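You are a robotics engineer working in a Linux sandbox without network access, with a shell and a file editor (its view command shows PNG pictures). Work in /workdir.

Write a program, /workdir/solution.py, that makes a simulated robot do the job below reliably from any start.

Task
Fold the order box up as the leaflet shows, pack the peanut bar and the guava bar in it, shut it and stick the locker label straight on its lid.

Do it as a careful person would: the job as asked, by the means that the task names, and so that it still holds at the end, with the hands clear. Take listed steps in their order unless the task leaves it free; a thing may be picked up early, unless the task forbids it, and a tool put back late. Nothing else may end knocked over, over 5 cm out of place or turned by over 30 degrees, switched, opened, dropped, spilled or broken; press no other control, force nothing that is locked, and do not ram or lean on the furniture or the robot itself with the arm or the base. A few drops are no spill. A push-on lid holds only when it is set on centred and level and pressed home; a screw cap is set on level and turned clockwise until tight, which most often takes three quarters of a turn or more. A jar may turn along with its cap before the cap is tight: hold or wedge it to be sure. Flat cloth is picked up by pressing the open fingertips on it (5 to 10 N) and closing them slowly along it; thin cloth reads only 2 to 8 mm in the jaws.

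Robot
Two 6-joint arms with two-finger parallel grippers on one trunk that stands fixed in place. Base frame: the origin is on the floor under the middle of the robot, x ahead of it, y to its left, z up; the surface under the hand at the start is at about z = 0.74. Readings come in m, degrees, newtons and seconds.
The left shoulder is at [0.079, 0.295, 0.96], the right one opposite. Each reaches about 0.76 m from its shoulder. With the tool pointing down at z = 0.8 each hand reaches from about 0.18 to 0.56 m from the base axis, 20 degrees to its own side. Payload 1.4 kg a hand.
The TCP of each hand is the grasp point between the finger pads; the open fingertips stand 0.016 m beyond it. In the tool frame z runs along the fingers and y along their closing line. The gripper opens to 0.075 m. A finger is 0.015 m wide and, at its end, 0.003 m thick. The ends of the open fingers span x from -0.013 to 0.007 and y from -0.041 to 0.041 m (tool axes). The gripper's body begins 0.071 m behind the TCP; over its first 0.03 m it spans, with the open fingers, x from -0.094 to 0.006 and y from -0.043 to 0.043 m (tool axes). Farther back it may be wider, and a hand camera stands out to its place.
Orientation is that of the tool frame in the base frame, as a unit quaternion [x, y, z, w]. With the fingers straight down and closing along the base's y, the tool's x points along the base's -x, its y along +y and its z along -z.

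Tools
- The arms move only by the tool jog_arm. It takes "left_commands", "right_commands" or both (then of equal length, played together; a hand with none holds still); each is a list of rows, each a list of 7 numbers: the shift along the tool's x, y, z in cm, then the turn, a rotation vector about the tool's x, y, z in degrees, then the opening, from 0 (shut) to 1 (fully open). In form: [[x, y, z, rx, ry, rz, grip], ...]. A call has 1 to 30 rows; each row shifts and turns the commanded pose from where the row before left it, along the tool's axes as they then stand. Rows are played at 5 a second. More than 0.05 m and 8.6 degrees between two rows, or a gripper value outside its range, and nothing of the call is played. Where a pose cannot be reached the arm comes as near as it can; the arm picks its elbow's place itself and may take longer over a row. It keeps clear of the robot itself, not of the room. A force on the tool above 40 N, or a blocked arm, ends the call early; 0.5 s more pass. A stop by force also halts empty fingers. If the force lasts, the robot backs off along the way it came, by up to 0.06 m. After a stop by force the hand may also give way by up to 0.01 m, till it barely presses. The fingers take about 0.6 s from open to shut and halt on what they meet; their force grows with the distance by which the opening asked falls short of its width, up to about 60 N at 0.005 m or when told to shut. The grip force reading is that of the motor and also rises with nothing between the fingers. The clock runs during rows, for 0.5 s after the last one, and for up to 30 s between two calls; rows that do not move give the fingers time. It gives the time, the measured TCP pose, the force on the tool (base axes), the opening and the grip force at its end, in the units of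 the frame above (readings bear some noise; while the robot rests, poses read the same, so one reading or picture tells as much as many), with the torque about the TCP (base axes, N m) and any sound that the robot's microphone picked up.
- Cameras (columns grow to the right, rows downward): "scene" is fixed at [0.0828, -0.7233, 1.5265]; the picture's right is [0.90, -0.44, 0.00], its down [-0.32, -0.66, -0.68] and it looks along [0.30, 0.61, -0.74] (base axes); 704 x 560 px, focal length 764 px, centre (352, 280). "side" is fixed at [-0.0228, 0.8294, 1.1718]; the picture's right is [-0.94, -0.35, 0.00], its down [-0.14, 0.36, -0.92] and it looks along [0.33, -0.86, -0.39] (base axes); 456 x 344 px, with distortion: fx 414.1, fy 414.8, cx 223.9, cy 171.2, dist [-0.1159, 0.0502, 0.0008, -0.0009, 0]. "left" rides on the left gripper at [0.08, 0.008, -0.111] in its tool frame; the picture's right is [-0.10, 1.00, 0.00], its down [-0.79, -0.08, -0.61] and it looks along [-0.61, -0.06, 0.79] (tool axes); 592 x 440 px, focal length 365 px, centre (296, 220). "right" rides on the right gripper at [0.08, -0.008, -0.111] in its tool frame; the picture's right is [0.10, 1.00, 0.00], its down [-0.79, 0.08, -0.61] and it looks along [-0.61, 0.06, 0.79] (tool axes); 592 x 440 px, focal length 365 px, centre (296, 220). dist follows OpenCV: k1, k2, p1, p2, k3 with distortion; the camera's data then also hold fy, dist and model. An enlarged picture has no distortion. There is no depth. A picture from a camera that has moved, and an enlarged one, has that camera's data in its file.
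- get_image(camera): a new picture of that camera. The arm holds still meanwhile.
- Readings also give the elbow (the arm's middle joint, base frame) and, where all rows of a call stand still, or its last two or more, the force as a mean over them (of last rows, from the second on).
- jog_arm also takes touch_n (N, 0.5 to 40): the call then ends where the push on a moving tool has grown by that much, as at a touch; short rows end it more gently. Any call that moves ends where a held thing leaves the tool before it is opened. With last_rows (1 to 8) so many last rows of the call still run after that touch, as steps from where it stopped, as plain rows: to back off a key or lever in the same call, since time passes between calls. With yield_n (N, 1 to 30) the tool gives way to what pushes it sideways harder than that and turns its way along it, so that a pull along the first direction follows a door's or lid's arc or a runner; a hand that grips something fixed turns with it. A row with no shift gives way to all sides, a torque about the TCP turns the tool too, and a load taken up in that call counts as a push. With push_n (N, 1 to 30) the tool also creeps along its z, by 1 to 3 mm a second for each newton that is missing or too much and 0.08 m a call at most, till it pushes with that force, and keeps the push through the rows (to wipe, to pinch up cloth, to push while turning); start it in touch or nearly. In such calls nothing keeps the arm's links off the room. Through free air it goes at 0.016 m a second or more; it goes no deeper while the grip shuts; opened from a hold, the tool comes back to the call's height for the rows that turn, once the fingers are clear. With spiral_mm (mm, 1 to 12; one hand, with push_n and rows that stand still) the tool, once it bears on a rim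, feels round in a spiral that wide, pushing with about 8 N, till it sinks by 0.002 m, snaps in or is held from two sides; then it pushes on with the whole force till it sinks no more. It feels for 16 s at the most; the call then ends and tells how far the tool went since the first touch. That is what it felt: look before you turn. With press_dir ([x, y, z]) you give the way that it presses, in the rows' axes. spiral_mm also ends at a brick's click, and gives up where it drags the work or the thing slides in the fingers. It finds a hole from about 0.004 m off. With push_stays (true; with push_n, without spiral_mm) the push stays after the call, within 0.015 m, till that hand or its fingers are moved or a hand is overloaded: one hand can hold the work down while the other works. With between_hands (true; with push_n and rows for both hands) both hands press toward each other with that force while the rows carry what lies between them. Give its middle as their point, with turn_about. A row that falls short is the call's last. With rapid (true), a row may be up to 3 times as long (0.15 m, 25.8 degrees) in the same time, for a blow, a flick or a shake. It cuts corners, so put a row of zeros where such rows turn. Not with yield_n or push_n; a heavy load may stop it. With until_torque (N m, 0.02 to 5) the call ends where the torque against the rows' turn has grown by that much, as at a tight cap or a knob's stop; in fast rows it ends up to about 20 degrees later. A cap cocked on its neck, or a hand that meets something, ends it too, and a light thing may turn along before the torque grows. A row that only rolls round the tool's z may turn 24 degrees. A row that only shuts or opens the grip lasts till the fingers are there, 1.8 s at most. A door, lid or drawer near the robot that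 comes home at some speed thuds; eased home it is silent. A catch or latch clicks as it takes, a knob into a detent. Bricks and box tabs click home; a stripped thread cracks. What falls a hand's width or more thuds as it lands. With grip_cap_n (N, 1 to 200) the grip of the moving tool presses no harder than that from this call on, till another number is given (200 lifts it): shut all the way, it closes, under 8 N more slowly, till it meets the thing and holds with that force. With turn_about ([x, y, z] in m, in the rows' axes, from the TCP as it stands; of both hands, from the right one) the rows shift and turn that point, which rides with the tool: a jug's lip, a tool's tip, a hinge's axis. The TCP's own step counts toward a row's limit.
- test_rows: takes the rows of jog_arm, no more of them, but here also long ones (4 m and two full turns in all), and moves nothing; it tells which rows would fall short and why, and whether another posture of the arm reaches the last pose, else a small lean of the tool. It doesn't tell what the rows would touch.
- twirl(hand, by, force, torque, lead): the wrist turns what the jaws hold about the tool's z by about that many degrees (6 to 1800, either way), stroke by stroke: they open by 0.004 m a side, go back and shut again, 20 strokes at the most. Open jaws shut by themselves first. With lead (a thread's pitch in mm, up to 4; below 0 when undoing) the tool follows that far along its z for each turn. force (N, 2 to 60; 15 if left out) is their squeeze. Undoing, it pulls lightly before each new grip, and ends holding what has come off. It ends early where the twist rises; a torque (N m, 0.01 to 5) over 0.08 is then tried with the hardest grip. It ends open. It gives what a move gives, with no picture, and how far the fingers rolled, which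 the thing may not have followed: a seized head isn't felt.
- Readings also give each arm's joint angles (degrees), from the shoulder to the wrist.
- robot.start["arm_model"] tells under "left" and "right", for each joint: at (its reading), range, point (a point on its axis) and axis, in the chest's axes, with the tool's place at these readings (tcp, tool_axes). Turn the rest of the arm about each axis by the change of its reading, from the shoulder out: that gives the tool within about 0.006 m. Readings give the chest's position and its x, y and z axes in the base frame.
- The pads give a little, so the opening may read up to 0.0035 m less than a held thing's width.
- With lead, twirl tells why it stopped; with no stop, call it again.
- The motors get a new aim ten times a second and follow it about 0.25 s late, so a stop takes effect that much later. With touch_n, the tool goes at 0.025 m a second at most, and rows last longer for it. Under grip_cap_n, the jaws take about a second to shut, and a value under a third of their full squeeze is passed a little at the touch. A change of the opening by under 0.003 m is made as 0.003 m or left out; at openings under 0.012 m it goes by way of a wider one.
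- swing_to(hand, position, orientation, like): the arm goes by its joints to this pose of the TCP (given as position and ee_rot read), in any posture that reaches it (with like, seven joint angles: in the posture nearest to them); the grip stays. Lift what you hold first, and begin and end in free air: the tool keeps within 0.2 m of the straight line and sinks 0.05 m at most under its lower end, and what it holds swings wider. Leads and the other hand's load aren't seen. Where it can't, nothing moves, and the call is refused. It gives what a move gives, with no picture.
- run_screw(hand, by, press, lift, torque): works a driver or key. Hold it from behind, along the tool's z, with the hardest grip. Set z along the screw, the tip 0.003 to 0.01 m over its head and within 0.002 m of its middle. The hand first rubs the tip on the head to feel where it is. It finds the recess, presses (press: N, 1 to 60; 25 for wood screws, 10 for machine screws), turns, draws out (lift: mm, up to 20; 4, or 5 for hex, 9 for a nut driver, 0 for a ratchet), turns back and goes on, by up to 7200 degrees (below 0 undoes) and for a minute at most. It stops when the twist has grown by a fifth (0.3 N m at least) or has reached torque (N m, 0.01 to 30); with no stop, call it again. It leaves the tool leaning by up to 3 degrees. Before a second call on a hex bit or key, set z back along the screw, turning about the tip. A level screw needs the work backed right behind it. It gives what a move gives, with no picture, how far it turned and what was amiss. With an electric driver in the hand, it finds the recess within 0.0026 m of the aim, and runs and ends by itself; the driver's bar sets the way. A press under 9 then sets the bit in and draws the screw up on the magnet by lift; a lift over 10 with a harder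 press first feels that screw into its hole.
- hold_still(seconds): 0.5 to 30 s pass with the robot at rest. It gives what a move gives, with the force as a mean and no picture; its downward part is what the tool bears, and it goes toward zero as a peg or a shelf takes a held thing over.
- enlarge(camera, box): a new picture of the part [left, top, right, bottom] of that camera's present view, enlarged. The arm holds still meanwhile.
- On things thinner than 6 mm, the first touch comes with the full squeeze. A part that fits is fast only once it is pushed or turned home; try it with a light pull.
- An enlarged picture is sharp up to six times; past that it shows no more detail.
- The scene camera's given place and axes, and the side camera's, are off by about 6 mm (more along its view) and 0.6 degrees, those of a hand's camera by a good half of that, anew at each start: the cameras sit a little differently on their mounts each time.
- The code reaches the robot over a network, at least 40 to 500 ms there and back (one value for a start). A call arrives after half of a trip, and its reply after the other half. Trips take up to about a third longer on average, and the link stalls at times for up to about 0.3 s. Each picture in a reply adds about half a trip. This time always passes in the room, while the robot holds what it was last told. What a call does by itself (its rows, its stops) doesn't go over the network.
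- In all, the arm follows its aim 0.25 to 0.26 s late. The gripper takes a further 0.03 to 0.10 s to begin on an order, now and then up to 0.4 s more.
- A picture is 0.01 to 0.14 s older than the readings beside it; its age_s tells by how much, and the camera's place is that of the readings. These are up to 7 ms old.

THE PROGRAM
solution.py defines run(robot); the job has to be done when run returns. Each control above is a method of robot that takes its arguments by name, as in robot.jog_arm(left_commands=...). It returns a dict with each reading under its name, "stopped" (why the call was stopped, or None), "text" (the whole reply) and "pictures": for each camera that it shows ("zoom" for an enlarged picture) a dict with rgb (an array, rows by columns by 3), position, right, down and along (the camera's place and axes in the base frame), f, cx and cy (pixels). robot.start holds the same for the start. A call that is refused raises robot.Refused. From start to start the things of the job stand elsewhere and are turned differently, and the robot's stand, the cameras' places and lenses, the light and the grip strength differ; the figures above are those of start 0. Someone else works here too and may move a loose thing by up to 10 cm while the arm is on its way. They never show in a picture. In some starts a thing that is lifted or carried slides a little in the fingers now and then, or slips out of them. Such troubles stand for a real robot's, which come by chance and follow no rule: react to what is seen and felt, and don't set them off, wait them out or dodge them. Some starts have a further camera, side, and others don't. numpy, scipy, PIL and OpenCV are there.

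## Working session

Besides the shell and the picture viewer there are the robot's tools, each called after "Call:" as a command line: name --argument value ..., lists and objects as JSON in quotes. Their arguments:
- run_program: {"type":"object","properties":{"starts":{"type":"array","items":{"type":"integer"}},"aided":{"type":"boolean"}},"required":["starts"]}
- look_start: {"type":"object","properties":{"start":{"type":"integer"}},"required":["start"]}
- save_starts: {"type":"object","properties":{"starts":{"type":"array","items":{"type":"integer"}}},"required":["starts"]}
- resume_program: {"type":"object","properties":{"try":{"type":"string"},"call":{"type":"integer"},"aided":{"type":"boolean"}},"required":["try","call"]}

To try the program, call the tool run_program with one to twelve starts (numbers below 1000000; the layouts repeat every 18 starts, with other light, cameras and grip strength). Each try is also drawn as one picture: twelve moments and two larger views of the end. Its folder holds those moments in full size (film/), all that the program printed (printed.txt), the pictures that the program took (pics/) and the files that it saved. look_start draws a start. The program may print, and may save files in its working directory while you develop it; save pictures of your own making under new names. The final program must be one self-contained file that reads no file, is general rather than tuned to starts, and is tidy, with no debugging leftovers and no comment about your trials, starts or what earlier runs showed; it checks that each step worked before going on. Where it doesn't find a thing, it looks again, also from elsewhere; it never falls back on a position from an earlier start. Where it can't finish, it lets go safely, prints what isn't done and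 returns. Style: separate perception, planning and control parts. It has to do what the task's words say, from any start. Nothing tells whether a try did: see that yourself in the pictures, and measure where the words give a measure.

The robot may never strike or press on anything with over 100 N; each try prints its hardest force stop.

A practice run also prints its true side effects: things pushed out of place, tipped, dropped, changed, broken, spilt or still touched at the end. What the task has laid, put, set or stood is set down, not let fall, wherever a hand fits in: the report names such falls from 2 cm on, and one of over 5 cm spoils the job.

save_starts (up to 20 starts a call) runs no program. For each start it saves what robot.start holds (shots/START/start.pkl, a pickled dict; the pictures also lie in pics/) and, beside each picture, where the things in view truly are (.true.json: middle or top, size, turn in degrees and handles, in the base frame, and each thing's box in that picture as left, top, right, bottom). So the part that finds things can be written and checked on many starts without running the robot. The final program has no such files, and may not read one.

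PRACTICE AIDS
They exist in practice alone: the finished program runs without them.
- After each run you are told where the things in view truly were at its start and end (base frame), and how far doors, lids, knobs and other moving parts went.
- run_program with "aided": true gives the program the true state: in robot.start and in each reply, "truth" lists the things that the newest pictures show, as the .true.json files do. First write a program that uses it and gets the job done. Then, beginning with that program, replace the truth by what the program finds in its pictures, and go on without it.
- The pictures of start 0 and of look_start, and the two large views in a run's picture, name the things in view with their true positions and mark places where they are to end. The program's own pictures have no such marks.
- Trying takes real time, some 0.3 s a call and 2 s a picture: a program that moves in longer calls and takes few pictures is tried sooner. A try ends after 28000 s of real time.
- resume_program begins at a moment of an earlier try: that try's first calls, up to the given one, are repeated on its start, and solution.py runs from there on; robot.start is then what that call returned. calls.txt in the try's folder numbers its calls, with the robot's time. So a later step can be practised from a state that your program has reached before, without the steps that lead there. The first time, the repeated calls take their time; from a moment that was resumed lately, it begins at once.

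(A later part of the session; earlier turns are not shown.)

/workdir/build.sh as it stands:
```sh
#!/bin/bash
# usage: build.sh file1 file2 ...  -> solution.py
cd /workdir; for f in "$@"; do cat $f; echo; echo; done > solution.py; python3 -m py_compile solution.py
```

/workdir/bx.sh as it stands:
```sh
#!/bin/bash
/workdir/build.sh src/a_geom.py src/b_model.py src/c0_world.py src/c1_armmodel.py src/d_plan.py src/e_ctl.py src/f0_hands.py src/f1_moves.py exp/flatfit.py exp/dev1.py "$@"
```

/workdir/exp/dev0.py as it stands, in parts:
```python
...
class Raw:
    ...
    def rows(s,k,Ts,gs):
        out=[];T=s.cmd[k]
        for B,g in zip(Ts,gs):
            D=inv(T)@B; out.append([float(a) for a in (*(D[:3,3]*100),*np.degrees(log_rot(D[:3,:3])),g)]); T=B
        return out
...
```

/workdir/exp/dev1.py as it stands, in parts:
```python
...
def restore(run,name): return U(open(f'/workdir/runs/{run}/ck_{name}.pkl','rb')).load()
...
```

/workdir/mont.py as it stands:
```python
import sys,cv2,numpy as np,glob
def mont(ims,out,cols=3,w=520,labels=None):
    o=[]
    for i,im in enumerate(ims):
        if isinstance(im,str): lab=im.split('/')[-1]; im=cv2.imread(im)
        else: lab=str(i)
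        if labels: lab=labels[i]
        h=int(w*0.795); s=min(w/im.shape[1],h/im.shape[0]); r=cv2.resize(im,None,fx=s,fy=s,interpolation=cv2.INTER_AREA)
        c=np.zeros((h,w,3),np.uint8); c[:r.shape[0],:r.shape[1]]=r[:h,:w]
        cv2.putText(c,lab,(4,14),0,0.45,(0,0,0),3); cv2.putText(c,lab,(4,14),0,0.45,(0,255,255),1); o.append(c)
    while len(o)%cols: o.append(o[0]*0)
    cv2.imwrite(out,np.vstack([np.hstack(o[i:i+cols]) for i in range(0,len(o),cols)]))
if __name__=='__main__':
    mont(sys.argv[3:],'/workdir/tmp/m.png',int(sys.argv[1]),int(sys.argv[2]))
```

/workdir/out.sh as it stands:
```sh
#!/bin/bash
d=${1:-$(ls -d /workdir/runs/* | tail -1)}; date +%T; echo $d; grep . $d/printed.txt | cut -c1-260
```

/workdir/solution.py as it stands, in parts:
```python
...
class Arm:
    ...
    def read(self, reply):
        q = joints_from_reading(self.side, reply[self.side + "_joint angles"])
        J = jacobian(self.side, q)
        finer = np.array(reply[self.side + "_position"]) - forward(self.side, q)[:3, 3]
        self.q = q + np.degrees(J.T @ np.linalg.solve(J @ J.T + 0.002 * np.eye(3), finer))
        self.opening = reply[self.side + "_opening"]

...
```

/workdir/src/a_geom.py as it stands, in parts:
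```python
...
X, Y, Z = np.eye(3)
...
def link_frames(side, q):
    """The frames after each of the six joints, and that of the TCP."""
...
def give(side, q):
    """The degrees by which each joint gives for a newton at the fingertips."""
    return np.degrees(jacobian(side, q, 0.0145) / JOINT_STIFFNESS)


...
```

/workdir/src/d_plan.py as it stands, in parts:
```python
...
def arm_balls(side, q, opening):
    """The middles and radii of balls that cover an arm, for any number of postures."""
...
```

```bash
cd /workdir && cat src/f0_hands.py src/f1_moves.py exp/dev1.py exp/e12.py
```

```text
DOWN = np.diag([-1.0, 1.0, -1.0])
MM = 0.001


def hand(heading, lean=(0.0, 0.0)):
    """A hand's orientation: its body lies toward the heading from its fingers, and its wrist
    leans by so many degrees toward x and y."""
    return rotvec(np.radians([-lean[1], lean[0], 0.0])) @ rot(Z, heading) @ DOWN


def leans(*sizes, count=8):
    return [size * np.array([cos(a), sin(a)]) for size in sizes for a in np.arange(count if size else 1) * 360 / count]


def standing(R, point, opening=0.0):
    """The tip pose above a point at which the lowest corner of the fingers is at its height."""
    return pose(R, point + Z * (max(-0.006 * R[2, 0], 0.012 * R[2, 0]) + (opening / 2 + 0.003) * abs(R[2, 1])))


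class Hands:
    """Planned moves of the two hands."""

    HOLD_FORCE = 20.0

    def __init__(self, body, world):
        self.body, self.world, self.arms = body, world, body.arms
        self.planner = Planner(world, body.arms)
        self.holding = None

    def travel(self, side, goal, opening=None, load=None):
        arm = self.arms[side]
        opening = arm.aimed_opening if opening is None else opening
        joints, _ = self.planner.way(side, goal, max(opening, arm.opening), load)
        tips = forward(side, joints) @ TCP_TO_TIP
        progress = np.r_[0, np.cumsum([max(d / 0.03, a / 6.5) for d, a in map(gap, tips[:-1], tips[1:])])]
        count = int(progress[-1]) + 2
        marks = np.r_[np.arange(1, count - 1), count - 1.3, count - 1] / (count - 1) * progress[-1]
        joints = np.array([np.interp(marks, progress, column) for column in joints.T]).T
        openings = np.interp(marks, [0, progress[-1] * 0.8 + 1e-9], [arm.aimed_opening, opening])
        arm.trim = np.zeros(6)
        self.body.follow(**{side: [Step(tip, o, pace=0.04) for tip, o in zip(forward(side, joints) @ TCP_TO_TIP, openings)]})

    def park(self, side):
        goal = pose(hand(0), (0.30, SIGN[side] * 0.38, 0.93))
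        if gap(self.arms[side].aim, goal)[0] > 0.01:
            self.travel(side, goal)

    def holds(self, spots):
        """Ways to press the box down at any of the spots (box frame, mm)."""
        box, options = self.world.box, []
        for heading, lean in product(range(-150, 180, 30), leans(0, 20, 35)):
            R = hand(heading, lean)
            for spot in spots:
                tip = standing(R, apply(box, np.array(spot) * MM))
                steps = [Step(shifted(tip, 0.025 * Z)), Step(shifted(tip, 0.004 * Z)), Step(tip, pace=0.003),
                         Step(tip, push=-self.HOLD_FORCE * Z)]
                options += [Move(side, steps, (np.linalg.norm(lean) / 50) ** 2, spot) for side in SIDES]
        if self.holding and self.holding.note in spots:
            options.append(replace(self.holding, cost=-0.3))
        return options

    def take_hold(self, hold):
        if self.holding and self.holding.side == hold.side and self.holding.steps is hold.steps:
            return
        self.let_go()
        if self.planner.way(hold.side, hold.steps[0].tip, 0.0)[1] > 2:
            self.park(OTHER[hold.side])
        self.travel(hold.side, hold.steps[0].tip, 0.0)
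        self.body.follow(**{hold.side: hold.steps[1:]})
        self.holding = hold

    def let_go(self):
        if self.holding:
            hold, self.holding = self.holding, None
            self.body.follow(**{hold.side: [hold.steps[-2], hold.steps[0]]})

    def prepare(self, moves, touched, spots):
        """Chooses among the moves, holds the box down for it and brings its hand to its start."""
        move, hold = self.planner.best_with_hold(moves, touched, self.holds(spots))
        self.take_hold(hold)
        self.travel(move.side, move.steps[0].tip, move.steps[0].opening)
        return move

    def lead(self, side, steps):
        first = 0
        for last, step in enumerate(steps):
            if step.exact or last == len(steps) - 1:
                self.body.follow(**{side: steps[first:last + 1]}, **self._bracing(side, steps[first:last + 1]))
                first = last + 1
            if step.exact:
                self.body.settle(side)

    def _bracing(self, side, steps):
        """Steps for the holding hand, which takes up a part of the other's sideways push."""
        if not self.holding or self.holding.side == side:
            return {}
        held = self.holding.steps[-1]
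        pushes = [step.push * [0.5, 0.5, 0] for step in steps]
        return {OTHER[side]: [replace(held, push=held.push - p / max(1, np.linalg.norm(p) / 6)) for p in pushes]}

    def perform(self, move):
        self.lead(move.side, move.steps[1:])
class Hinge:
    """A crease as it stands in the room. Angle 0 is in line with the parent panel."""

    def __init__(self, world, name, **moved):
        panel = PANELS[name]
        frame = world.frames(**moved).get(panel.parent, world.box)
        self.name, self.pivot = name, apply(frame, panel.pivot)
        self.axis, self.outward, self.up = (frame[:3, :3] @ d for d in (panel.axis, panel.outward, Z))
        self.moment = world.crease_strength * np.ptp(panel.outline @ panel.axis)

    def ray(self, angle):
        return cos(angle) * self.outward + sin(angle) * self.up

    def point(self, along, radius, angle, above=0.0):
        return self.pivot + (along * self.axis + radius * self.ray(angle) + above * self.ray(angle + 90)) * MM

    def resistance(self, angle, radius):
        """The force with which the crease is bent on, at this angle and radius."""
        return self.moment / (radius * MM) * self.ray(angle + 90)

    def state(self, angle):
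        """The creases with this one at the angle; under a tipped bottom the back wall stays flat."""
        return {self.name: angle, **({"back": angle} if self.name == "bottom" else {})}


def astride(hinge, angle, flip, slant=0.0):
    """A hand that points down a panel at this angle with a finger on either face, leaning by
    the slant along the crease. Flip tells which finger is on the upper face."""
    y, z = flip * hinge.ray(angle + 90), -cos(slant) * hinge.ray(angle) - sin(slant) * hinge.axis
    return np.column_stack([np.cross(y, z), y, z])


def drawn_back(tip, by):
    return tip @ pose(p=(0.0, 0.0, -by))


@dataclass
class OuterFinger:
    """An open hand over a panel's free edge that works it with the pad of its outer finger.
    The tilt is the hand's lean away from the crease; lengths are in mm."""
    hinge: Hinge
    width: float
    along: float
    flip: int
    slant: float = 0.0

    def step(self, point, tilt, opening, **more):
        R = astride(self.hinge, 90 - tilt, self.flip, self.slant)
        return Step(shifted(standing(R, point), self.flip * R[:, 1] * opening * MM / 2), opening * MM, **more)

    def bite(self, angle, press=7.0):
        """The fingertip comes down beside the flat panel, bears against its cut edge and
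        carries that up until the crease has given; it then lets the panel down again."""
        hinge = self.hinge

        def at(beyond, lifted=0.0, above=-2.0, **more):
            return self.step(hinge.point(self.along, self.width + beyond, lifted, above), 7, 55, **more)

        def carrying(lifted, effort, force=press):
            push = effort * hinge.resistance(lifted, self.width) - force * hinge.ray(lifted)
            return at(-1, lifted, push=push, angles=hinge.state(lifted), pace=0.007)

        return [at(9, above=30), at(9, above=8, exact=True), at(8, push=-3 * Z, pace=0.003),
                at(0, push=-2.5 * Z - 2 * hinge.outward, pace=0.003), at(-1, push=-2 * Z - press * hinge.outward),
                carrying(3, 1), carrying(12, 2), carrying((12 + angle) / 2, 1), carrying(angle, 1),
                carrying(angle / 2, 0.3, press / 2), carrying(angle / 3, 0, 1), at(10, angle / 3)]

    def under(self, angle, tilt, overlap, opening, effort=1.0, press=0.0, clear=0.0, **more):
        """The finger behind the panel at this angle, reaching past its edge by the overlap."""
        hinge, radius = self.hinge, self.width
        if angle < 90 - tilt:
            point = hinge.point(self.along, radius, angle, -1.5) - overlap * MM * hinge.ray(90 - tilt)
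        else:
            radius -= overlap
            point = hinge.point(self.along, radius, angle, -1.5)
        push = effort * hinge.resistance(angle, radius) - press * hinge.ray(angle)
        return self.step(point + clear * MM * hinge.outward, tilt, opening, push=push, angles=hinge.state(angle), **more)


def carried(world, name, grip, states, pace=0.008):
    """The steps of a hand that pinches a panel while the creases go through these states."""
    held = inv(world.frames(**grip.angles)[name]) @ grip.tip
    return [Step(world.frames(**state)[name] @ held, 0.0, angles=state, pace=pace) for state in states]


def first_folds(world):
    """Ways to break both wall creases while the back wall is held down: the bottom is tipped up
    by the front wall's edge, then the front wall is pinched and bent as the bottom goes down."""
    hinge, moves = Hinge(world, "bottom"), []
    for side, along, flip in product(SIDES, (-70, -50, -30, 30, 50, 70), (1, -1)):
        finger = OuterFinger(hinge, 171.8, along, flip)
        steps = finger.bite(34)
        steps += [finger.under(7, 10, 18, 55, 0, clear=10), finger.under(7, 10, 18, 55, 0, 3),
                  finger.under(20, 14, 18, 55, 0.5, 3), finger.under(35, 22, 20, 50, 1, 2),
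                  finger.under(55, 35, 26, 30), finger.under(55, 35, 26, 3), finger.under(55, 35, 26, 0)]
        states = [{"bottom": tipped, "back": tipped, "front": bent}
                  for tipped, bent in ((55, 0), (50, 15), (35, 45), (15, 75), (20, 55), (22, 38))]
        steps += carried(world, "front", steps[-2], states)
        steps += [replace(steps[-1], opening=0.04), Step(drawn_back(steps[-1].tip, 0.045), 0.04, angles=states[-1])]
        moves.append(Move(side, steps, 0.0, (along, flip)))
    return moves
import pickle, time, os, re, sys, traceback
from scipy.optimize import least_squares
np.set_printoptions(precision=4,suppress=True,linewidth=200)
DRY=False
TN={'front':'front wall','back':'back wall','lid':'lid','tuck':'tuck flap'}
for _k in SIDES: TN.update({_k+' front ear':_k+' front ear',_k+' back ear':_k+' back ear',_k+' wing':_k+' lid wing',_k+' outer':_k+' outer wall',_k+' top':_k+' wall top',_k+' inner':_k+' inner wall'})
def project(p,P):
    d=(np.asarray(P)-p['position']); z=d@p['along']
    return np.stack([p['cx']+p['f']*(d@p['right'])/z,p['cy']+p['f']*(d@p['down'])/z],-1)
def fingertips(rgb):
    g=cv2.GaussianBlur(rgb[...,0].astype(np.float32),(0,0),.6); up=4
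    G=cv2.resize(g,None,fx=up,fy=up,interpolation=cv2.INTER_LINEAR)
    lo=cv2.erode(G,np.ones((21,21))); hi=cv2.dilate(G,np.ones((21,21)))
    m=np.where(hi-lo>40,G<(lo+hi)/2,G<100).astype(np.uint8); m[:int(130*up)]=0; m[260*up:]=0
    cs=sorted(cv2.findContours(m,cv2.RETR_EXTERNAL,cv2.CHAIN_APPROX_NONE)[0],key=cv2.contourArea)[-2:]; o=[]
    for c in cs:
        c=(c[:,0]+.5)/up-.5; y=c[:,1].min(); o.append([c[c[:,1]<y+1.5,0].mean(),y])
    return np.array(sorted(o))
class DevBody(Body):
    n=0; fresh=0
    def __init__(s,robot):
        super().__init__(robot); s.truth={}; s.note(robot.start); s.log=[]; s.res=[]; s.fixed={k:p for k,p in robot.start['pictures'].items() if k not in SIDES}
    def note(s,r):
        for t in r.get('truth') or []: s.truth[t['name']]=dict(t,n=s.n)
        s.t=r.get('t',getattr(s,'t',0))
    def call(s,name,**kw):
        s.n+=1
        if DRY:
            for a in s.arms.values(): a.q=a.aimed_q.copy(); a.opening=a.aimed_opening
            return dict(stopped=None,text='',pictures={'x':s.fixed['scene']})
        r=super().call(name,**kw); s.note(r)
        if name not in('get_image','enlarge'): s.fresh=s.n
        if name=='jog_arm':
            for k,a in s.arms.items():
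                if k+'_commands' in kw and not a.push.any(): s.res.append((s.n,k,a.aimed_q.copy(),a.q.copy(),a.slip.copy(),inverse(k,a.command),sys._getframe(3).f_code.co_name))
        if 'left_position' in r:
            for l in r['text'].split('\n'):
                if not l.startswith(('t:','left_','right_','chest','left joints','right joints','stops so')): print('  >>',s.n,l)
        return r
    def pic(s,cam,box=None,tag=''):
        r=s.call('get_image',camera=cam) if box is None else s.call('enlarge',camera=cam,box=[int(b) for b in box])
        p=dict(next(iter(r['pictures'].values()))); p.update(cam=cam,n=s.n,tag=tag,truth=dict(s.truth),arms={k:dict(q=a.q.copy(),slip=a.slip.copy(),tip=a.tip,opening=a.opening) for k,a in s.arms.items()})
        s.log.append(p); return p
class P(pickle.Pickler):
    def persistent_id(s,o):
        if isinstance(o,type) and globals().get(o.__name__) is o and o.__module__==Body.__module__: return o.__name__
        if o is ROBOT: return 'ROBOT'
class U(pickle.Unpickler):
    def persistent_load(s,i): return globals()[i]
class Dev:
    def __init__(s,robot):
        s.body=DevBody(robot); s.world=World(); s.hands=Hands(s.body,s.world); s.arms=s.body.arms
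        s.wb={k:white(p['rgb']) for k,p in robot.start['pictures'].items()}; s.sync()
    def zoom(s,P=(0,0,.03),cam='scene',r=.16,tag=''):
        P=apply(s.world.box,P)+r*np.array([[1,0,0],[-1,0,0],[0,1,0],[0,-1,0],[0,0,1],[0,0,-.3]]); p=s.body.fixed[cam]; uv=project(p,P); h,w=p['rgb'].shape[:2]
        return s.body.pic(cam,[max(0,uv[:,0].min()),max(0,uv[:,1].min()),min(w,uv[:,0].max()),min(h,uv[:,1].max())],tag)
    def truebox(s):
        T=s.body.truth; b=T['order box']; a=b['yaw']+90; c=np.array(b['centre']); A=[];Bq=[]; s.tip=np.degrees(np.arcsin(np.clip((c[2]-.7415)/.0565,0,1))) if b['tilt']>6 else 0.; f=lambda u:.0565+(u-.0565)*cos(s.tip)
        if s.world.box is not None:
            a0=np.degrees(np.arctan2(s.world.box[1,0],s.world.box[0,0])); a=a0+wrap(a-a0,180)
        for n,p in (('left outer wall',(0,.0932)),('right outer wall',(0,-.0932)),('front wall',(-.0565,0)),('back wall',(.0565,0))):
            t=T.get('order box '+n)
            if t and t['n']>=s.body.fresh: A.append(p); Bq.append(t['pivot'][:2])
        A=np.array(A+[(0,0.)]);A[:,0]=f(A[:,0]);Bq=np.array(Bq+[c[:2]])
        if len(A)>3:
            a0,b0=A-A.mean(0),Bq-Bq.mean(0); a2=np.degrees(np.arctan2((a0[:,0]*b0[:,1]-a0[:,1]*b0[:,0]).sum(),(a0*b0).sum())); a+=np.clip(wrap(a2-a),-.5,.5)
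        R=rot(Z,a); return pose(R,[*(Bq-A@R[:2,:2].T).mean(0),.7415])
    def sync(s):
        w=s.world; T=s.body.truth
        if DRY: return
        w.box=s.truebox(); w.angles['bottom']=s.tip; w.angles.update({k:T['order box '+v]['now'] for k,v in TN.items() if 'order box '+v in T})
        for n in ('peanut bar','guava bar'):
            if n in T: w.things[n]=Block(pose(rot(Z,T[n]['yaw']),T[n]['centre']),np.array(T[n]['size'])/2,.012,2)
        if 'locker label' in T and 'feeder' not in w.things:
            t=T['locker label']; L=pose(rot(Z,t['yaw']),t['centre']); w.things['feeder']=Block(L@pose(p=(0,.048,-.0375)),np.array([.06,.072,.0375]))
    def stale(s,names): return [n for n in names if n in TN and s.body.truth.get('order box '+TN[n],{'n':-1})['n']<s.body.fresh]
    def look(s,*names):
        for i in range(4):
            s.sync(); st=s.stale(names)
            if DRY or not st and s.body.truth['order box']['n']>=s.body.fresh: break
            c=apply(inv(s.world.box)@s.world.frames()[st[0]],PANELS[st[0]].outline.mean(0)) if st else (0,0,0)
            s.zoom(c,cam='scene' if i<2 or 'side' not in s.body.fixed else 'side',r=(.05,.09)[i%2])
        s.sync()
    def show(s,tag='',*sides):
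        s.sync(); T=s.body.truth; b=T['order box']; ab=lambda k:''.join(w[0] for w in k.split()) if ' ' in k else k; B=s.world.box
        t=f"{s.body.n} {s.body.t:.0f}s {tag} box {B[0,3]*1e3:.0f},{B[1,3]*1e3:.0f},{np.degrees(np.arctan2(B[1,0],B[0,0])):.1f}{' TILT%d'%b['tilt'] if b['tilt'] else ''} "+' '.join(f"{ab(k)}={v:.0f}"+('?' if s.stale([k]) else '') for k,v in s.world.angles.items() if abs(v)>=1 and not(s.world.is_fast(k) and abs(v-90)<3 and getattr(s,'quiet',0)))
        for k in sides:
            a=s.arms[k]; r=lambda v:','.join(f'{x:.0f}' for x in v); t+=f" | {k[0]} {r(apply(inv(B),a.tip[:3,3])*1e3)} e{r((a.tip[:3,3]-a.aim[:3,3])*1e3)} w{np.round(a.exerted(),1)}"+(f" o{a.opening*1e3:.1f}" if a.opening>.0005 else '')
        print(re.sub(r'\s+',' ',t))
    def do(s,moves,touched,spots,tag='',each=(),watch=(),pics=()):
        t0=time.process_time()
        try: m=s.hands.prepare(moves,touched,spots)
        except Failure: why(moves); raise
        h=s.hands.holding
        print(f'# {tag} {m.side} {m.note} cost {m.cost:.2f} | hold {h.note} {np.round(-h.steps[0].tip[:2,2],2)} | cpu {time.process_time()-t0:.1f}'.replace('array','').replace('np.float64',''))
        s.steps(m,tag,each,watch,pics); return m
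    def steps(s,m,tag='',each=(),watch=(),pics=()):
        if each: s.look(*watch)
        cuts=list(range(1,len(m.steps))) if each is True else sorted({c%len(m.steps) for c in each}|{len(m.steps)-1}); i=1
        for c in cuts:
            s.hands.lead(m.side,m.steps[i:c+1]); i=c+1
            if c in pics or c-len(m.steps) in pics: s.zoom(tag=f'{tag}{c}')
            if c==cuts[-1]: s.look(*watch)
            if DRY: s.world.angles.update(m.steps[c].angles); continue
            s.show(f' {tag}{c}',m.side)
    def checkpoint(s,name):
        if DRY: return
        log,s.body.log=s.body.log,[]; P(open(f'ck_{name}.pkl','wb')).dump(s); s.body.log=log; print('CHECKPOINT',name,os.path.basename(os.getcwd()),s.body.n)
    def calibrate(s):
        B=s.world.box; obs=[]; H=s.hands; PV=pose(p=[0,0,.13])
        for k in SIDES: H.park(k)
        for k in SIDES:
            g=SIGN[k]
            for hd,ln,h in [(-20,(10,5),.17),(-90,(0,0),.08),(-90,(-20,25),.04),(-50,(20,0),.03),(0,(-25,0),.05),(10,(0,35),.04),(60,(15,20),.08),(80,(-10,10),.03)]:
                ms=[]
                for du,dv,dh in product((0,.03,.06),(.0,.04,.08,.12,.16),(0,-10,-25)):
                    R=hand(g*(hd+dh*np.sign(hd)),(ln[0],g*ln[1])); ms.append(Move(k,[Step(pose(R,apply(B,[du,g*dv,h])),.075)],abs(dv-.12)*5+du*3+abs(dh)/30))
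                try: m=H.planner.best(ms,())
                except Failure: continue
                H.travel(k,m.steps[0].tip,.075); p=s.body.pic(k); f=flatfit(p,B,s.wb[k])
                if f['inl']>50 and np.median(abs(f['r']))<.3: obs.append((k,p,inv(B)@f['C']@PV,np.linalg.cholesky(np.linalg.inv(f['cov']+np.diag([.0004**2]*3+[.0015**2]*3))).T))
            H.park(k)
        tips={k:fingertips(np.median([o[1]['rgb'] for o in obs if o[0]==k],0)) for k in SIDES}
        def res(x):
            o=[x[48:]/[.1,.1,.03,.1]]; Bx=B@pose(rot(Z,x[50]),(x[48]/1e3,x[49]/1e3,x[51]/1e3))
            for i,k in enumerate(SIDES):
                m=s.arms[k].model; m.values=x[24*i:24*i+24]; p=[q[1] for q in obs if q[0]==k][0]
                o+=[(m.values-m.USUAL)/m.SPREAD,(proj(m.mount,p,np.array([[.0068,-.0388,.0135],[.0068,.0388,.0135]]))-tips[k]).ravel()/.5]
            for k,p,M,W in obs:
                a=p['arms'][k]; m=s.arms[k].model; D=inv(Bx@M)@forward(k,a['q']+m.error(a['q'],a['slip']))@m.mount@PV
                o.append(W@np.r_[D[:3,3],log_rot(D[:3,:3])])
            return np.concatenate(o)
        r=least_squares(res,np.r_[ArmModel.USUAL,ArmModel.USUAL,0,0,0,0],max_nfev=5); res(r.x)
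        print('cal',len(obs),np.round(r.x[:12],1),np.round(r.x[24:36],1),'box',np.round(r.x[48:],1),'rms %.2f'%r.fun[60:].std())
        for a in s.arms.values(): a.aim=a.tip; a.aimed_q=a.q.copy()
def restore(run,name): return U(open(f'/workdir/runs/{run}/ck_{name}.pkl','rb')).load()
def run(robot):
    global ROBOT,D; ROBOT=robot; D=None
    try: main(robot)
    except Exception as e: print('EXC',repr(e),[(f.name,f.lineno) for f in traceback.extract_tb(e.__traceback__)][1:])
    if D and not DRY: pickle.dump(dict(log=D.body.log,res=D.body.res,models={k:a.model.__dict__ for k,a in D.arms.items()}),open('log.pkl','wb')); print('\n'*2500)
def why(moves,n=3):
    o=[]
    for m in moves:
        q=inverse(m.side,np.array([s.tip for s in m.steps])@TIP_TO_TCP); j=joint_margin(q); sh=np.nan_to_num(SHELF.gaps(arm_balls(m.side,q,np.array([s.opening for s in m.steps]))).min(1),nan=1)
        o.append((min(j.min(),sh.min()*1e3-8),m.side,m.note,'step',int(j.argmin()),np.round(q[j.argmin()]),'shelf',int(sh.argmin()),int(sh.min()*1e3)))
    for e in sorted(o,key=lambda e:-e[0])[:n]: print('  why %.0f'%e[0],*e[1:])
def main(robot):
    global D
    d=D=restore('019_start4','cal'); w=d.world; H=d.hands
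    d.do(first_folds(w),['front','bottom'],[(100,v,1.5) for v in range(-75,76,25)],'S1',each=(4,6,8,11,13,15,16,18,20,21,22,24),watch=['front','back'],pics=(18,22))
    H.let_go(); d.look('front','back'); d.show('free'); d.checkpoint('S1')
```

Call:
resume_program --try "019_start4" --call 37 --aided true

```text
start 4: the program ran to its end; ended at 91 s after 9 calls; force stops 0; side effects: ob box back is still touched; picture: runs/028_start4/film.png
truly, at the start (base frame, m): order box middle [0.365, 0.065, 0.741], turned -96.0 degrees; peanut bar middle [0.58, 0.353, 0.748], turned 123.0 degrees; order box inside top [0.369, 0.064, 0.743], turned -96.0 degrees; guava bar middle [0.319, 0.309, 0.748], turned 105.0 degrees; locker label middle [0.524, -0.265, 0.815], turned -123.0 degrees; order box right front ear middle [0.269, -0.04, 0.741], turned to -0.0 degrees (shut 90.0, open 0.0); order box right outer wall middle [0.352, -0.057, 0.741], turned to -0.0 degrees (shut 90.0, open 0.0); order box right wall top middle [0.348, -0.089, 0.741], turned to 0.0 degrees (shut 90.0, open 0.0); order box right inner wall middle [0.345, -0.121, 0.741], turned to 0.0 degrees (shut 90.0, open 0.0); order box front wall middle [0.281, 0.074, 0.741], turned to 0.0 degrees (shut 90.0, open 0.0); order box left front ear middle [0.294, 0.188, 0.741], turned to -0.0 degrees (shut 90.0, open 0.0); order box left inner wall middle [0.386, 0.25, 0.741], turned to 0.0 degrees (shut 90.0, open 0.0); order box left wall top middle [0.382, 0.219, 0.741], turned to 0.0 degrees (shut 90.0, open 0.0); order box left outer wall middle [0.379, 0.186, 0.741], turned to -0.0 degrees (shut 90.0, open 0.0); order box right back ear middle [0.436, -0.059, 0.741], turned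 to 0.0 degrees (shut 90.0, open 0.0); order box back wall middle [0.45, 0.055, 0.741], turned to -0.0 degrees (shut 90.0, open 0.0)
truly, at the end (base frame, m): order box middle [0.366, 0.066, 0.745], turned -97.0 degrees; peanut bar middle [0.58, 0.353, 0.748], turned 123.0 degrees; order box inside top [0.371, 0.066, 0.746], turned -97.0 degrees; guava bar middle [0.319, 0.309, 0.748], turned 105.0 degrees; locker label middle [0.524, -0.265, 0.815], turned -123.0 degrees; order box right back ear middle [0.436, -0.058, 0.742], turned to 0.4 degrees (shut 90.0, open 0.0); order box right lid wing middle [0.523, -0.057, 0.742], turned to 0.3 degrees (shut 90.0, open 0.0); order box back wall middle [0.451, 0.056, 0.742], turned to 3.4 degrees (shut 90.0, open 0.0); order box front wall middle [0.282, 0.077, 0.75], turned to 0.4 degrees (shut 90.0, open 0.0); order box lid middle [0.535, 0.046, 0.742], turned to 0.4 degrees (shut 90.0, open 0.0); order box right outer wall middle [0.351, -0.055, 0.745], turned to 0.6 degrees (shut 90.0, open 0.0); order box right wall top middle [0.348, -0.087, 0.746], turned to -0.0 degrees (shut 90.0, open 0.0); order box right front ear middle [0.269, -0.037, 0.75], turned to -0.0 degrees (shut 90.0, open 0.0); order box right inner wall middle [0.344, -0.119, 0.746], turned to -0.0 degrees (shut 90.0, open 0.0); order box left front ear middle [0.297, 0.191, 0.75], turned to -0.0 degrees (shut 90.0, open 0.0); order box tuck flap middle [0.614, 0.036, 0.742], turned to -0.0 degrees (shut 90.0, open 0.0)
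truly, parts that move: order box right front ear turns from 90 (shut) to 0 (open) degrees: -0 at the start, -0 to -0 on the way, -0 at the end; order box right outer wall turns from 90 (shut) to 0 (open) degrees: -0 at the start, -0 to 1 on the way, 0.6 at the end; order box right wall top turns from 90 (shut) to 0 (open) degrees: 0 at the start, 0 to 0 on the way, -0 at the end; order box right inner wall turns from 90 (shut) to 0 (open) degrees: 0 at the start, 0 to 0 on the way, -0 at the end; order box front wall turns from 90 (shut) to 0 (open) degrees: 0 at the start, 0 to 5.9 on the way, 0.4 at the end; order box left front ear turns from 90 (shut) to 0 (open) degrees: -0 at the start, -0 to -0 on the way, -0 at the end; order box left inner wall turns from 90 (shut) to 0 (open) degrees: 0 at the start, 0 to 0 on the way, 0 at the end; order box left wall top turns from 90 (shut) to 0 (open) degrees: 0 at the start, 0 to 0 on the way, 0 at the end
```

```bash
cd /workdir && ./out.sh
```

```text
06:20:37
/workdir/runs/028_start4
# S1 left (-30, 1) cost 0.49 | hold (100, -75, 1.5) [ 0.24 -0.24] | cpu 2.2
42 84s S14 box 365,65,-6.1 | l -98,-28,3 e-10,3,1 w[ 8.7 -1.2 -4.6] o54.5
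43 86s S16 box 366,66,-6.8 TILT10 front=3 back=10 ro=1 bottom=10 | l -84,-27,38 e1,5,0 w[ 6.7 -1.3 0.6] o54.5
  >> 44 left hand out of reach, approached as far as the arm can: row 9 (row 9: the arm would meet the other arm; short by 0.005 m and 0.0 degrees)
EXC Failure('a move ended early: out of reach') [('main', 1123), ('do', 1066), ('steps', 1071), ('lead', 795), ('follow', 662), ('_play', 683)]
```

View /workdir/runs/028_start4/film.png

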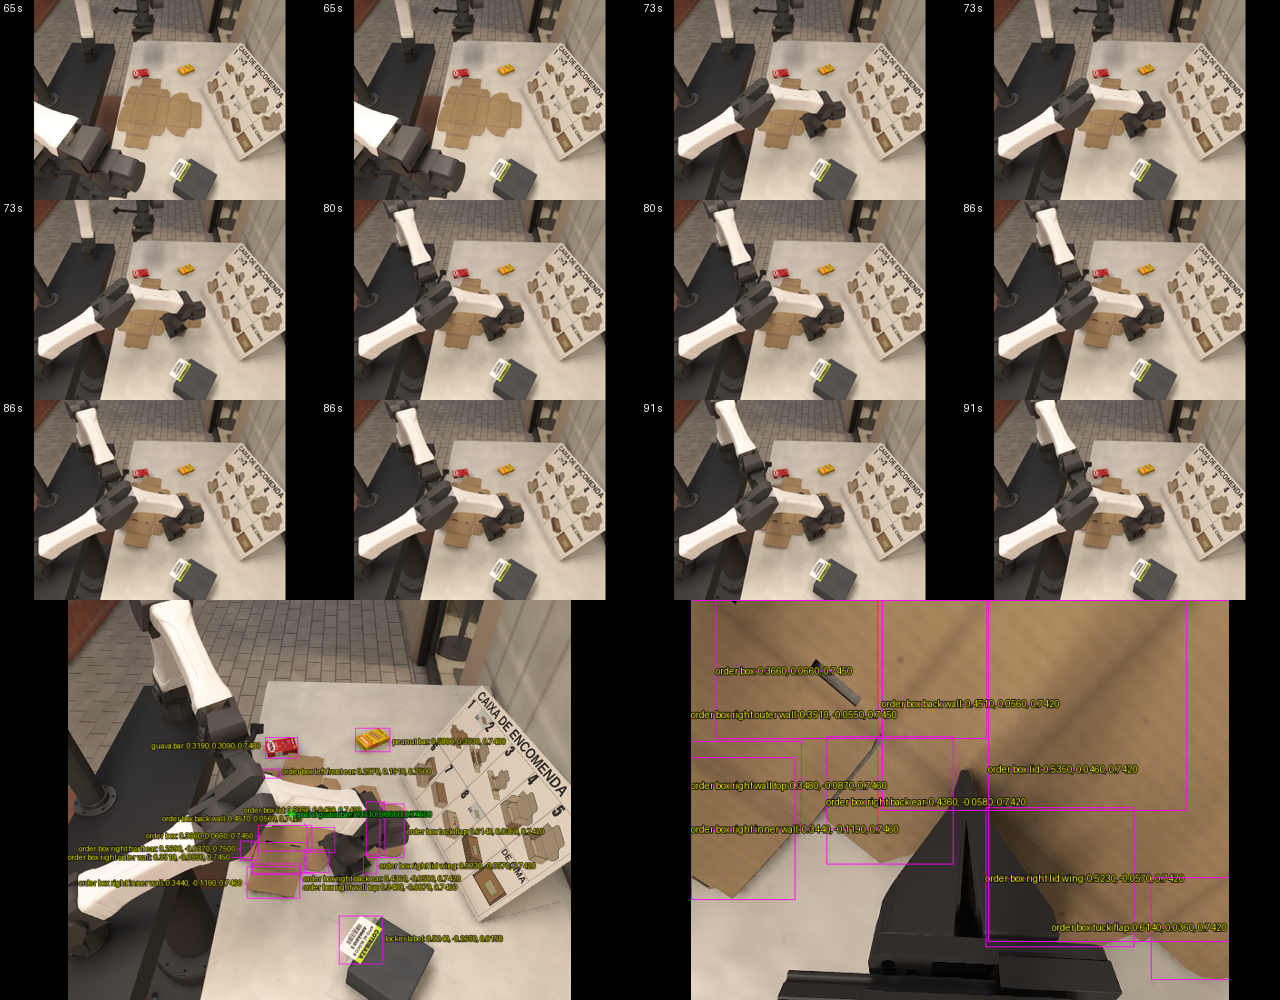

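```bash
cd /workdir && ls runs/028_start4; cut -c1-300 runs/028_start4/calls.txt | tail -12; cat dry.py; cat lib.py; ls tmp
```

```text
calls.txt
film
film.png
log.pkl
pics
printed.txt
solution.py
35 61.6 s get_image
36 65.3 s jog_arm
37 66.9 s enlarge
38 73.4 s jog_arm
39 75.9 s jog_arm
40 80.0 s jog_arm
41 81.4 s jog_arm
42 84.3 s jog_arm
43 86.3 s jog_arm
44 88.9 s jog_arm
45 90.0 s swing_to
46 91.0 s swing_to
import sys,os,types; os.chdir('/workdir/tmp')
m=types.ModuleType('sol'); sys.modules['sol']=m; G=m.__dict__; exec(compile(open('/workdir/solution.py').read(),'solution.py','exec'),G)
G['DRY']=True; G['run'](object())
import sys; sys.path.insert(0,'/workdir')
for f in open('/workdir/bx.sh').read().split('build.sh')[1].split()[:-1]: exec(compile(open('/workdir/'+f).read(),f,'exec'))
from mont import mont
from plot import plot,grid
ROBOT=None
cal.pkl
cal.py
cal1.py
cal2.py
cal3.py
col.py
fing.py
fr.py
fr2.py
geo.py
kin0.py
lay.py
m.png
m0.png
m1.png
m17.png
m2.png
m4.png
m5.png
mounts.pkl
p.png
probe.py
r1.py
rect.png
rect.py
t1.py
top.py
```

```bash
cd /workdir && cat > tmp/d2.py <<'E'
import sys,os,types; os.chdir('/workdir/tmp')
m=types.ModuleType('sol'); sys.modules['sol']=m; G=m.__dict__; exec(compile(open('/workdir/solution.py').read(),'solution.py','exec'),G)
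import numpy as np
G['DRY']=True
o=G['Body']._add_rows
def f(s,rows,goals):
    o(s,rows,goals)
    if s.n==43:
        B={k:G['arm_balls'](k,G['inverse'](k,a.command),a.aimed_opening) for k,a in s.arms.items()}
        D=np.linalg.norm(B['left'][0][:,None]-B['right'][0][None],axis=2)-B['left'][1][:,None]-B['right'][1][None]
        i,j=np.unravel_index(D.argmin(),D.shape)
        print(len(rows['left']),round(D.min()*1e3),i,j,G['FINGERS'],G['HAND'],np.round(G['inverse']('left',s.arms['left'].command)),np.round(G['inverse']('right',s.arms['right'].command)))
G['Body']._add_rows=f
G['run'](object())
E
python3 tmp/d2.py
```

```text
# S1 left (-30, 1) cost 0.49 | hold (100, -75, 1.5) [ 0.24 -0.24] | cpu 3.4
1 40 6 49 30 50 [-55.  26.  20.  28.  10.  40.] [ 24.  82. -41.  70.  10.  80.]
2 41 6 49 30 50 [-55.  26.  19.  30.   9.  40.] [ 24.  82. -41.  70.  10.  80.]
3 43 6 49 30 50 [-55.  25.  19.  31.   9.  41.] [ 24.  82. -41.  70.  10.  80.]
4 45 51 55 30 50 [-54.  25.  18.  32.   9.  41.] [ 24.  82. -41.  70.   9.  80.]
5 45 51 55 30 50 [-54.  24.  17.  34.   9.  41.] [ 24.  82. -41.  70.   9.  80.]
6 45 51 55 30 50 [-54.  24.  16.  35.   8.  41.] [ 24.  82. -41.  70.   9.  80.]
7 45 51 55 30 50 [-53.  24.  15.  36.   8.  42.] [ 24.  82. -41.  70.   9.  80.]
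8 45 51 55 30 50 [-53.  24.  14.  38.   8.  42.] [ 24.  82. -41.  70.   9.  81.]
9 45 51 55 30 50 [-53.  24.  13.  39.   7.  42.] [ 24.  82. -41.  70.   9.  81.]
10 46 51 55 30 50 [-52.  24.  12.  41.   7.  43.] [ 24.  82. -41.  70.   9.  81.]
57 65s free box 365,65,-6.2 front=38 back=22? bottom=22
```

```bash
cd /workdir && ls runs/028_start4/film runs/028_start4/pics; cat > tmp/d3.py <<'E'
exec(open('/workdir/lib.py').read())
ql=np.array([-53.,24,13,39,7,42]);qr=np.array([24.,82,-41,70,9,81])
for k,q in (('left',ql),('right',qr)):
    print(k,[np.round(F[:3,3],3) for F in link_frames(k,q)])
d=restore('019_start4','cal')
for k,a in d.arms.items(): print(k,a.model.offsets)
print(-20*Z@give('right',qr))
E
python3 tmp/d3.py; grep -n "meet" -r runs/*/printed.txt | cut -c1-220
```

```text
runs/028_start4/film:
00_65s.png
01_65s.png
02_73s.png
03_73s.png
04_73s.png
05_80s.png
06_80s.png
07_86s.png
08_86s.png
09_86s.png
10_91s.png
11_91s.png

runs/028_start4/pics:
049_zoom.json
049_zoom.png
left [array([0.06, 0.3 , 0.96]), array([0.072, 0.284, 0.96 ]), array([0.137, 0.198, 1.201]), array([0.276, 0.013, 1.102]), array([ 0.287, -0.001,  1.03 ]), array([ 0.287, -0.001,  1.03 ]), array([0.331, 0.023, 0.865])]
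right [array([ 0.06, -0.3 ,  0.96]), array([ 0.078, -0.292,  0.96 ]), array([ 0.317, -0.186,  0.997]), array([ 0.522, -0.094,  0.881]), array([ 0.498, -0.105,  0.812]), array([ 0.498, -0.105,  0.812]), array([ 0.412, -0.068,  0.668])]
left [-0.1224  0.3441 -0.6349  1.3198  1.1613  1.764 ]
right [ 0.8836 -3.3547  1.1148 -5.2606  0.215   2.2331]
[  0.       5.6034   1.8587 -10.8294  -7.6177   1.6695]
runs/006_start17/printed.txt:1:  >> 4 left hand out of reach, approached as far as the arm can: row 4 (row 4: the arm would meet the other arm; short by 0.005 m and 6.0 degrees)
runs/006_start17/printed.txt:2:  >> 4 right hand out of reach, approached as far as the arm can: row 4 (row 4: the arm would meet the other arm; short by 0.003 m and 2.0 degrees)
runs/006_start17/printed.txt:22:  >> 48 left hand out of reach, approached as far as the arm can: row 2 (row 2: the arm would meet the robot's body; short by 0.01 m and 3.0 degrees)
runs/009_start17/printed.txt:1:  >> 32 left hand out of reach, approached as far as the arm can: row 1 (row 1: the arm would meet the robot's body; short by 0.017 m and 3.0 degrees)
runs/009_start17/printed.txt:2:  >> 32 right hand out of reach, approached as far as the arm can: row 1 (row 1: the arm would meet the robot's body; short by 0.013 m and 1.0 degrees)
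runs/010_start17/printed.txt:18:  >> 53 left hand out of reach, approached as far as the arm can: row 17 (row 17: the arm would meet the other arm; short by 0.003 m and 0.0 degrees)
runs/014_start17/printed.txt:10:  >> 67 left hand out of reach, approached as far as the arm can: row 12 (row 12: the arm would meet the other arm; short by 0.014 m and 0.0 degrees)
runs/018_start11/printed.txt:1:  >> 87 right hand out of reach, approached as far as the arm can: row 4 (row 4: the arm would meet the robot's body; short by 0.007 m and 0.0 degrees)
runs/018_start12/printed.txt:1:  >> 87 right hand out of reach, approached as far as the arm can: row 4 (row 4: the arm would meet the robot's body; short by 0.003 m and 0.0 degrees)
runs/018_start15/printed.txt:1:  >> 87 right hand out of reach, approached as far as the arm can: row 4 (row 4: the arm would meet the robot's body; short by 0.004 m and 0.0 degrees)
runs/025_start4/printed.txt:2:  >> 54 left hand out of reach, approached as far as the arm can: row 8 (row 8: the arm would meet the other arm; short by 0.007 m and 1.0 degrees)
runs/026_start4/printed.txt:6:  >> 82 left hand out of reach, approached as far as the arm can: row 8 (row 8: the arm would meet the other arm; short by 0.008 m and 1.0 degrees)
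runs/028_start4/printed.txt:4:  >> 44 left hand out of reach, approached as far as the arm can: row 9 (row 9: the arm would meet the other arm; short by 0.005 m and 0.0 degrees)
```

```bash
cd /workdir && cat > tmp/d3.py <<'E'
exec(open('/workdir/lib.py').read())
ql=np.array([-53.,24,13,39,7,42]);qr=np.array([24.,82,-41,70,9,81])
def g(a,b):
    A=arm_balls('left',a,.055);B=arm_balls('right',b,0.)
    D=np.linalg.norm(A[0][:,None]-B[0][None],axis=2)-A[1][:,None]-B[1][None]
    print(round(D.min()*1e3),np.unravel_index(D.argmin(),D.shape))
qa=qr-np.array([-3.5,0,-20])@give('right',qr); la=ql-np.array([7,0,0])@give('left',ql)
print(qa,la)
g(ql,qr);g(ql,qa);g(la,qr);g(la,qa)
E
python3 tmp/d3.py; python3 - <<'E'
import sys; sys.path.insert(0,'/workdir')
import cv2
a=cv2.imread('/workdir/runs/028_start4/film/08_86s.png'); print(a.shape)
cv2.imwrite('/workdir/tmp/m.png',cv2.resize(a[50:450,0:520],None,fx=2,fy=2))
E
```

```text
[ 23.4177  75.6965 -43.6429  76.6711  15.6841  80.0254] [-54.3983  24.328   14.0556  45.0428   1.6662  40.2942]
43 (np.int64(51), np.int64(55))
44 (np.int64(51), np.int64(55))
46 (np.int64(51), np.int64(55))
51 (np.int64(51), np.int64(55))
(400, 640, 3)
```

View /workdir/tmp/m.png

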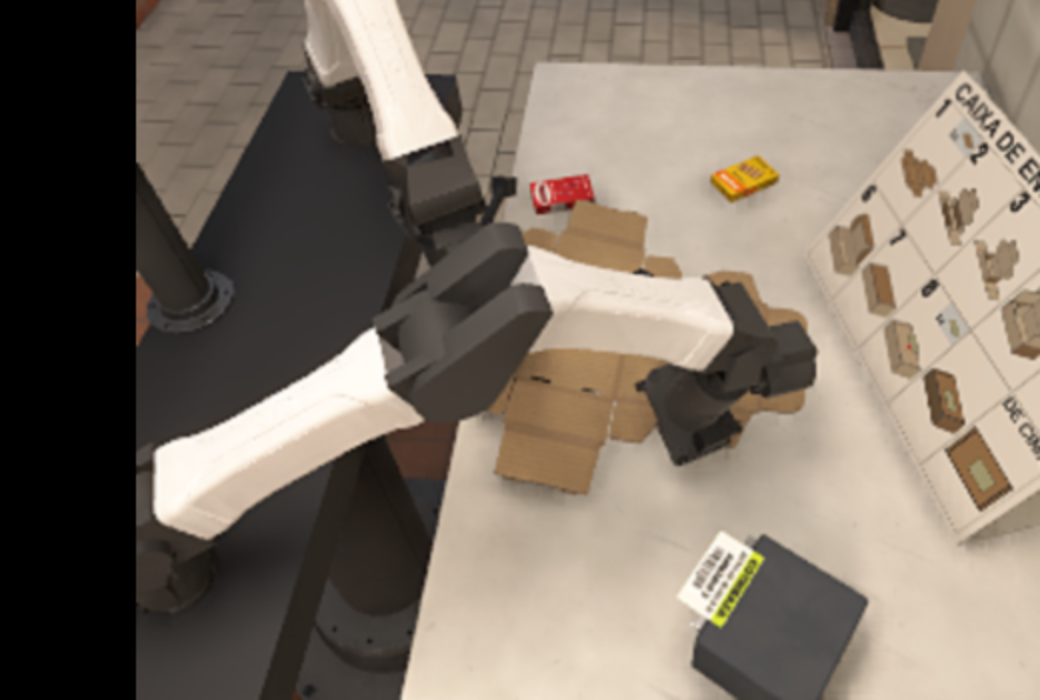

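```bash
cd /workdir && cat tmp/probe.py; grep -l test_rows exp/*; cat $(grep -l test_rows exp/* | tail -1)
```

```text
exec(open('/workdir/lib.py').read())
import re,collections
o=pickle.load(open('runs/007_start1/probe.pkl','rb'))
names=['fin']*40+['plate']*16+['cyl']*5+['plug']+['rod']*6+['cam']+['upper']*8+['fore']*8+['j5']*2+['l4']*3
G=collections.defaultdict(list); free=collections.defaultdict(list)
for e in o:
    m=re.search(r'row 3: the arm would meet the other arm; short by ([\d.]+)',e['text'])
    if not m and 'every' not in e['text']: continue
    T=shifted(e['E'],[0,-float(m.group(1)) if m else 0,0])
    D=ball_distances(arm_balls('left',inverse('left',e['L']),0),arm_balls('right',inverse('right',T),0))
    i,j=np.unravel_index(D.argmin(),D.shape); (G if m else free)[tuple(sorted((names[i],names[j])))].append(D.min()*1e3)
for k,v in sorted(G.items()): print(k,len(v),np.percentile(v,[0,25,50,75,100]).round(), 'free min',np.round(min(free[k])) if free[k] else '')
for k,v in free.items():
    if k not in G: print('free',k,np.round(min(v)))
exp/e5.py
def run(robot):
    R=Raw(robot); rng=np.random.default_rng(0); out=[]
    park={k:pose(tool(-SIGN[k]*20,10),[0.36,SIGN[k]*0.28,0.93]) for k in SIDES}
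    R.go(**park,grips={k:0 for k in SIDES},rest=3)
    sc=robot.start['pictures']['scene']
    for Rm in (tool(-20,10),tool(60,10)):
        R.go(left=pose(Rm,[.42,.15,.86]),rest=2)
        R.pic('scene',boxaround(sc,apply(R.cmd['left'],[[x,y,z] for x in(-.12,.1) for y in(-.05,.05) for z in (.02,-.28)])))
    R.go(**park)
    while len(out)<500:
        ori=lambda k:tool(-SIGN[k]*40+rng.uniform(-110,110),0,0)
        def o(k):
            az=np.radians(-SIGN[k]*55+rng.uniform(-70,70)); return rot([np.sin(az),-np.cos(az),0],rng.uniform(-10,55))@ori(k)
        L=pose(o('left'),[rng.uniform(.33,.45),rng.uniform(0,.1),.82]); E=pose(o('right'),L[:3,3]+rng.uniform(-1,1,3)*[.08,.03,.06]+[0,.03,0])
        P=shifted(E,[0,-.3,0])
        if joint_margin('left',L)<3 or min(joint_margin('right',blend(P,E,s)) for s in (0,.3,.6,1))<3: continue
        g=[float(rng.random()<.3) for _ in range(2)]
        try: r=robot.test_rows(left_commands=R.rows('left',[L,L,L],[g[0]]*3),right_commands=R.rows('right',[park['right'],P,E],[g[1]]*3))
        except robot.Refused as e: print(e); continue
        out.append(dict(L=L,P=P,E=E,g=g,text=r['text']))
    pickle.dump(out,open('probe.pkl','wb')); R.save()
    T=R.meas('left'); print(R.cmd['left'][:3,3],T[:3,3])
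    T=shifted(T,[.002,0,0]); t=R.last['t']
    R.last=robot.hold_still(seconds=.5); t=R.last['t']
    R.last=robot.swing_to(hand='left',position=list(T[:3,3]),orientation=list(Rotation.from_matrix(T[:3,:3]).as_quat()),like=R.last['left_joint angles']); R.cmd['left']=T; R.show('left'); print(t,R.last['text'][-330:])
```

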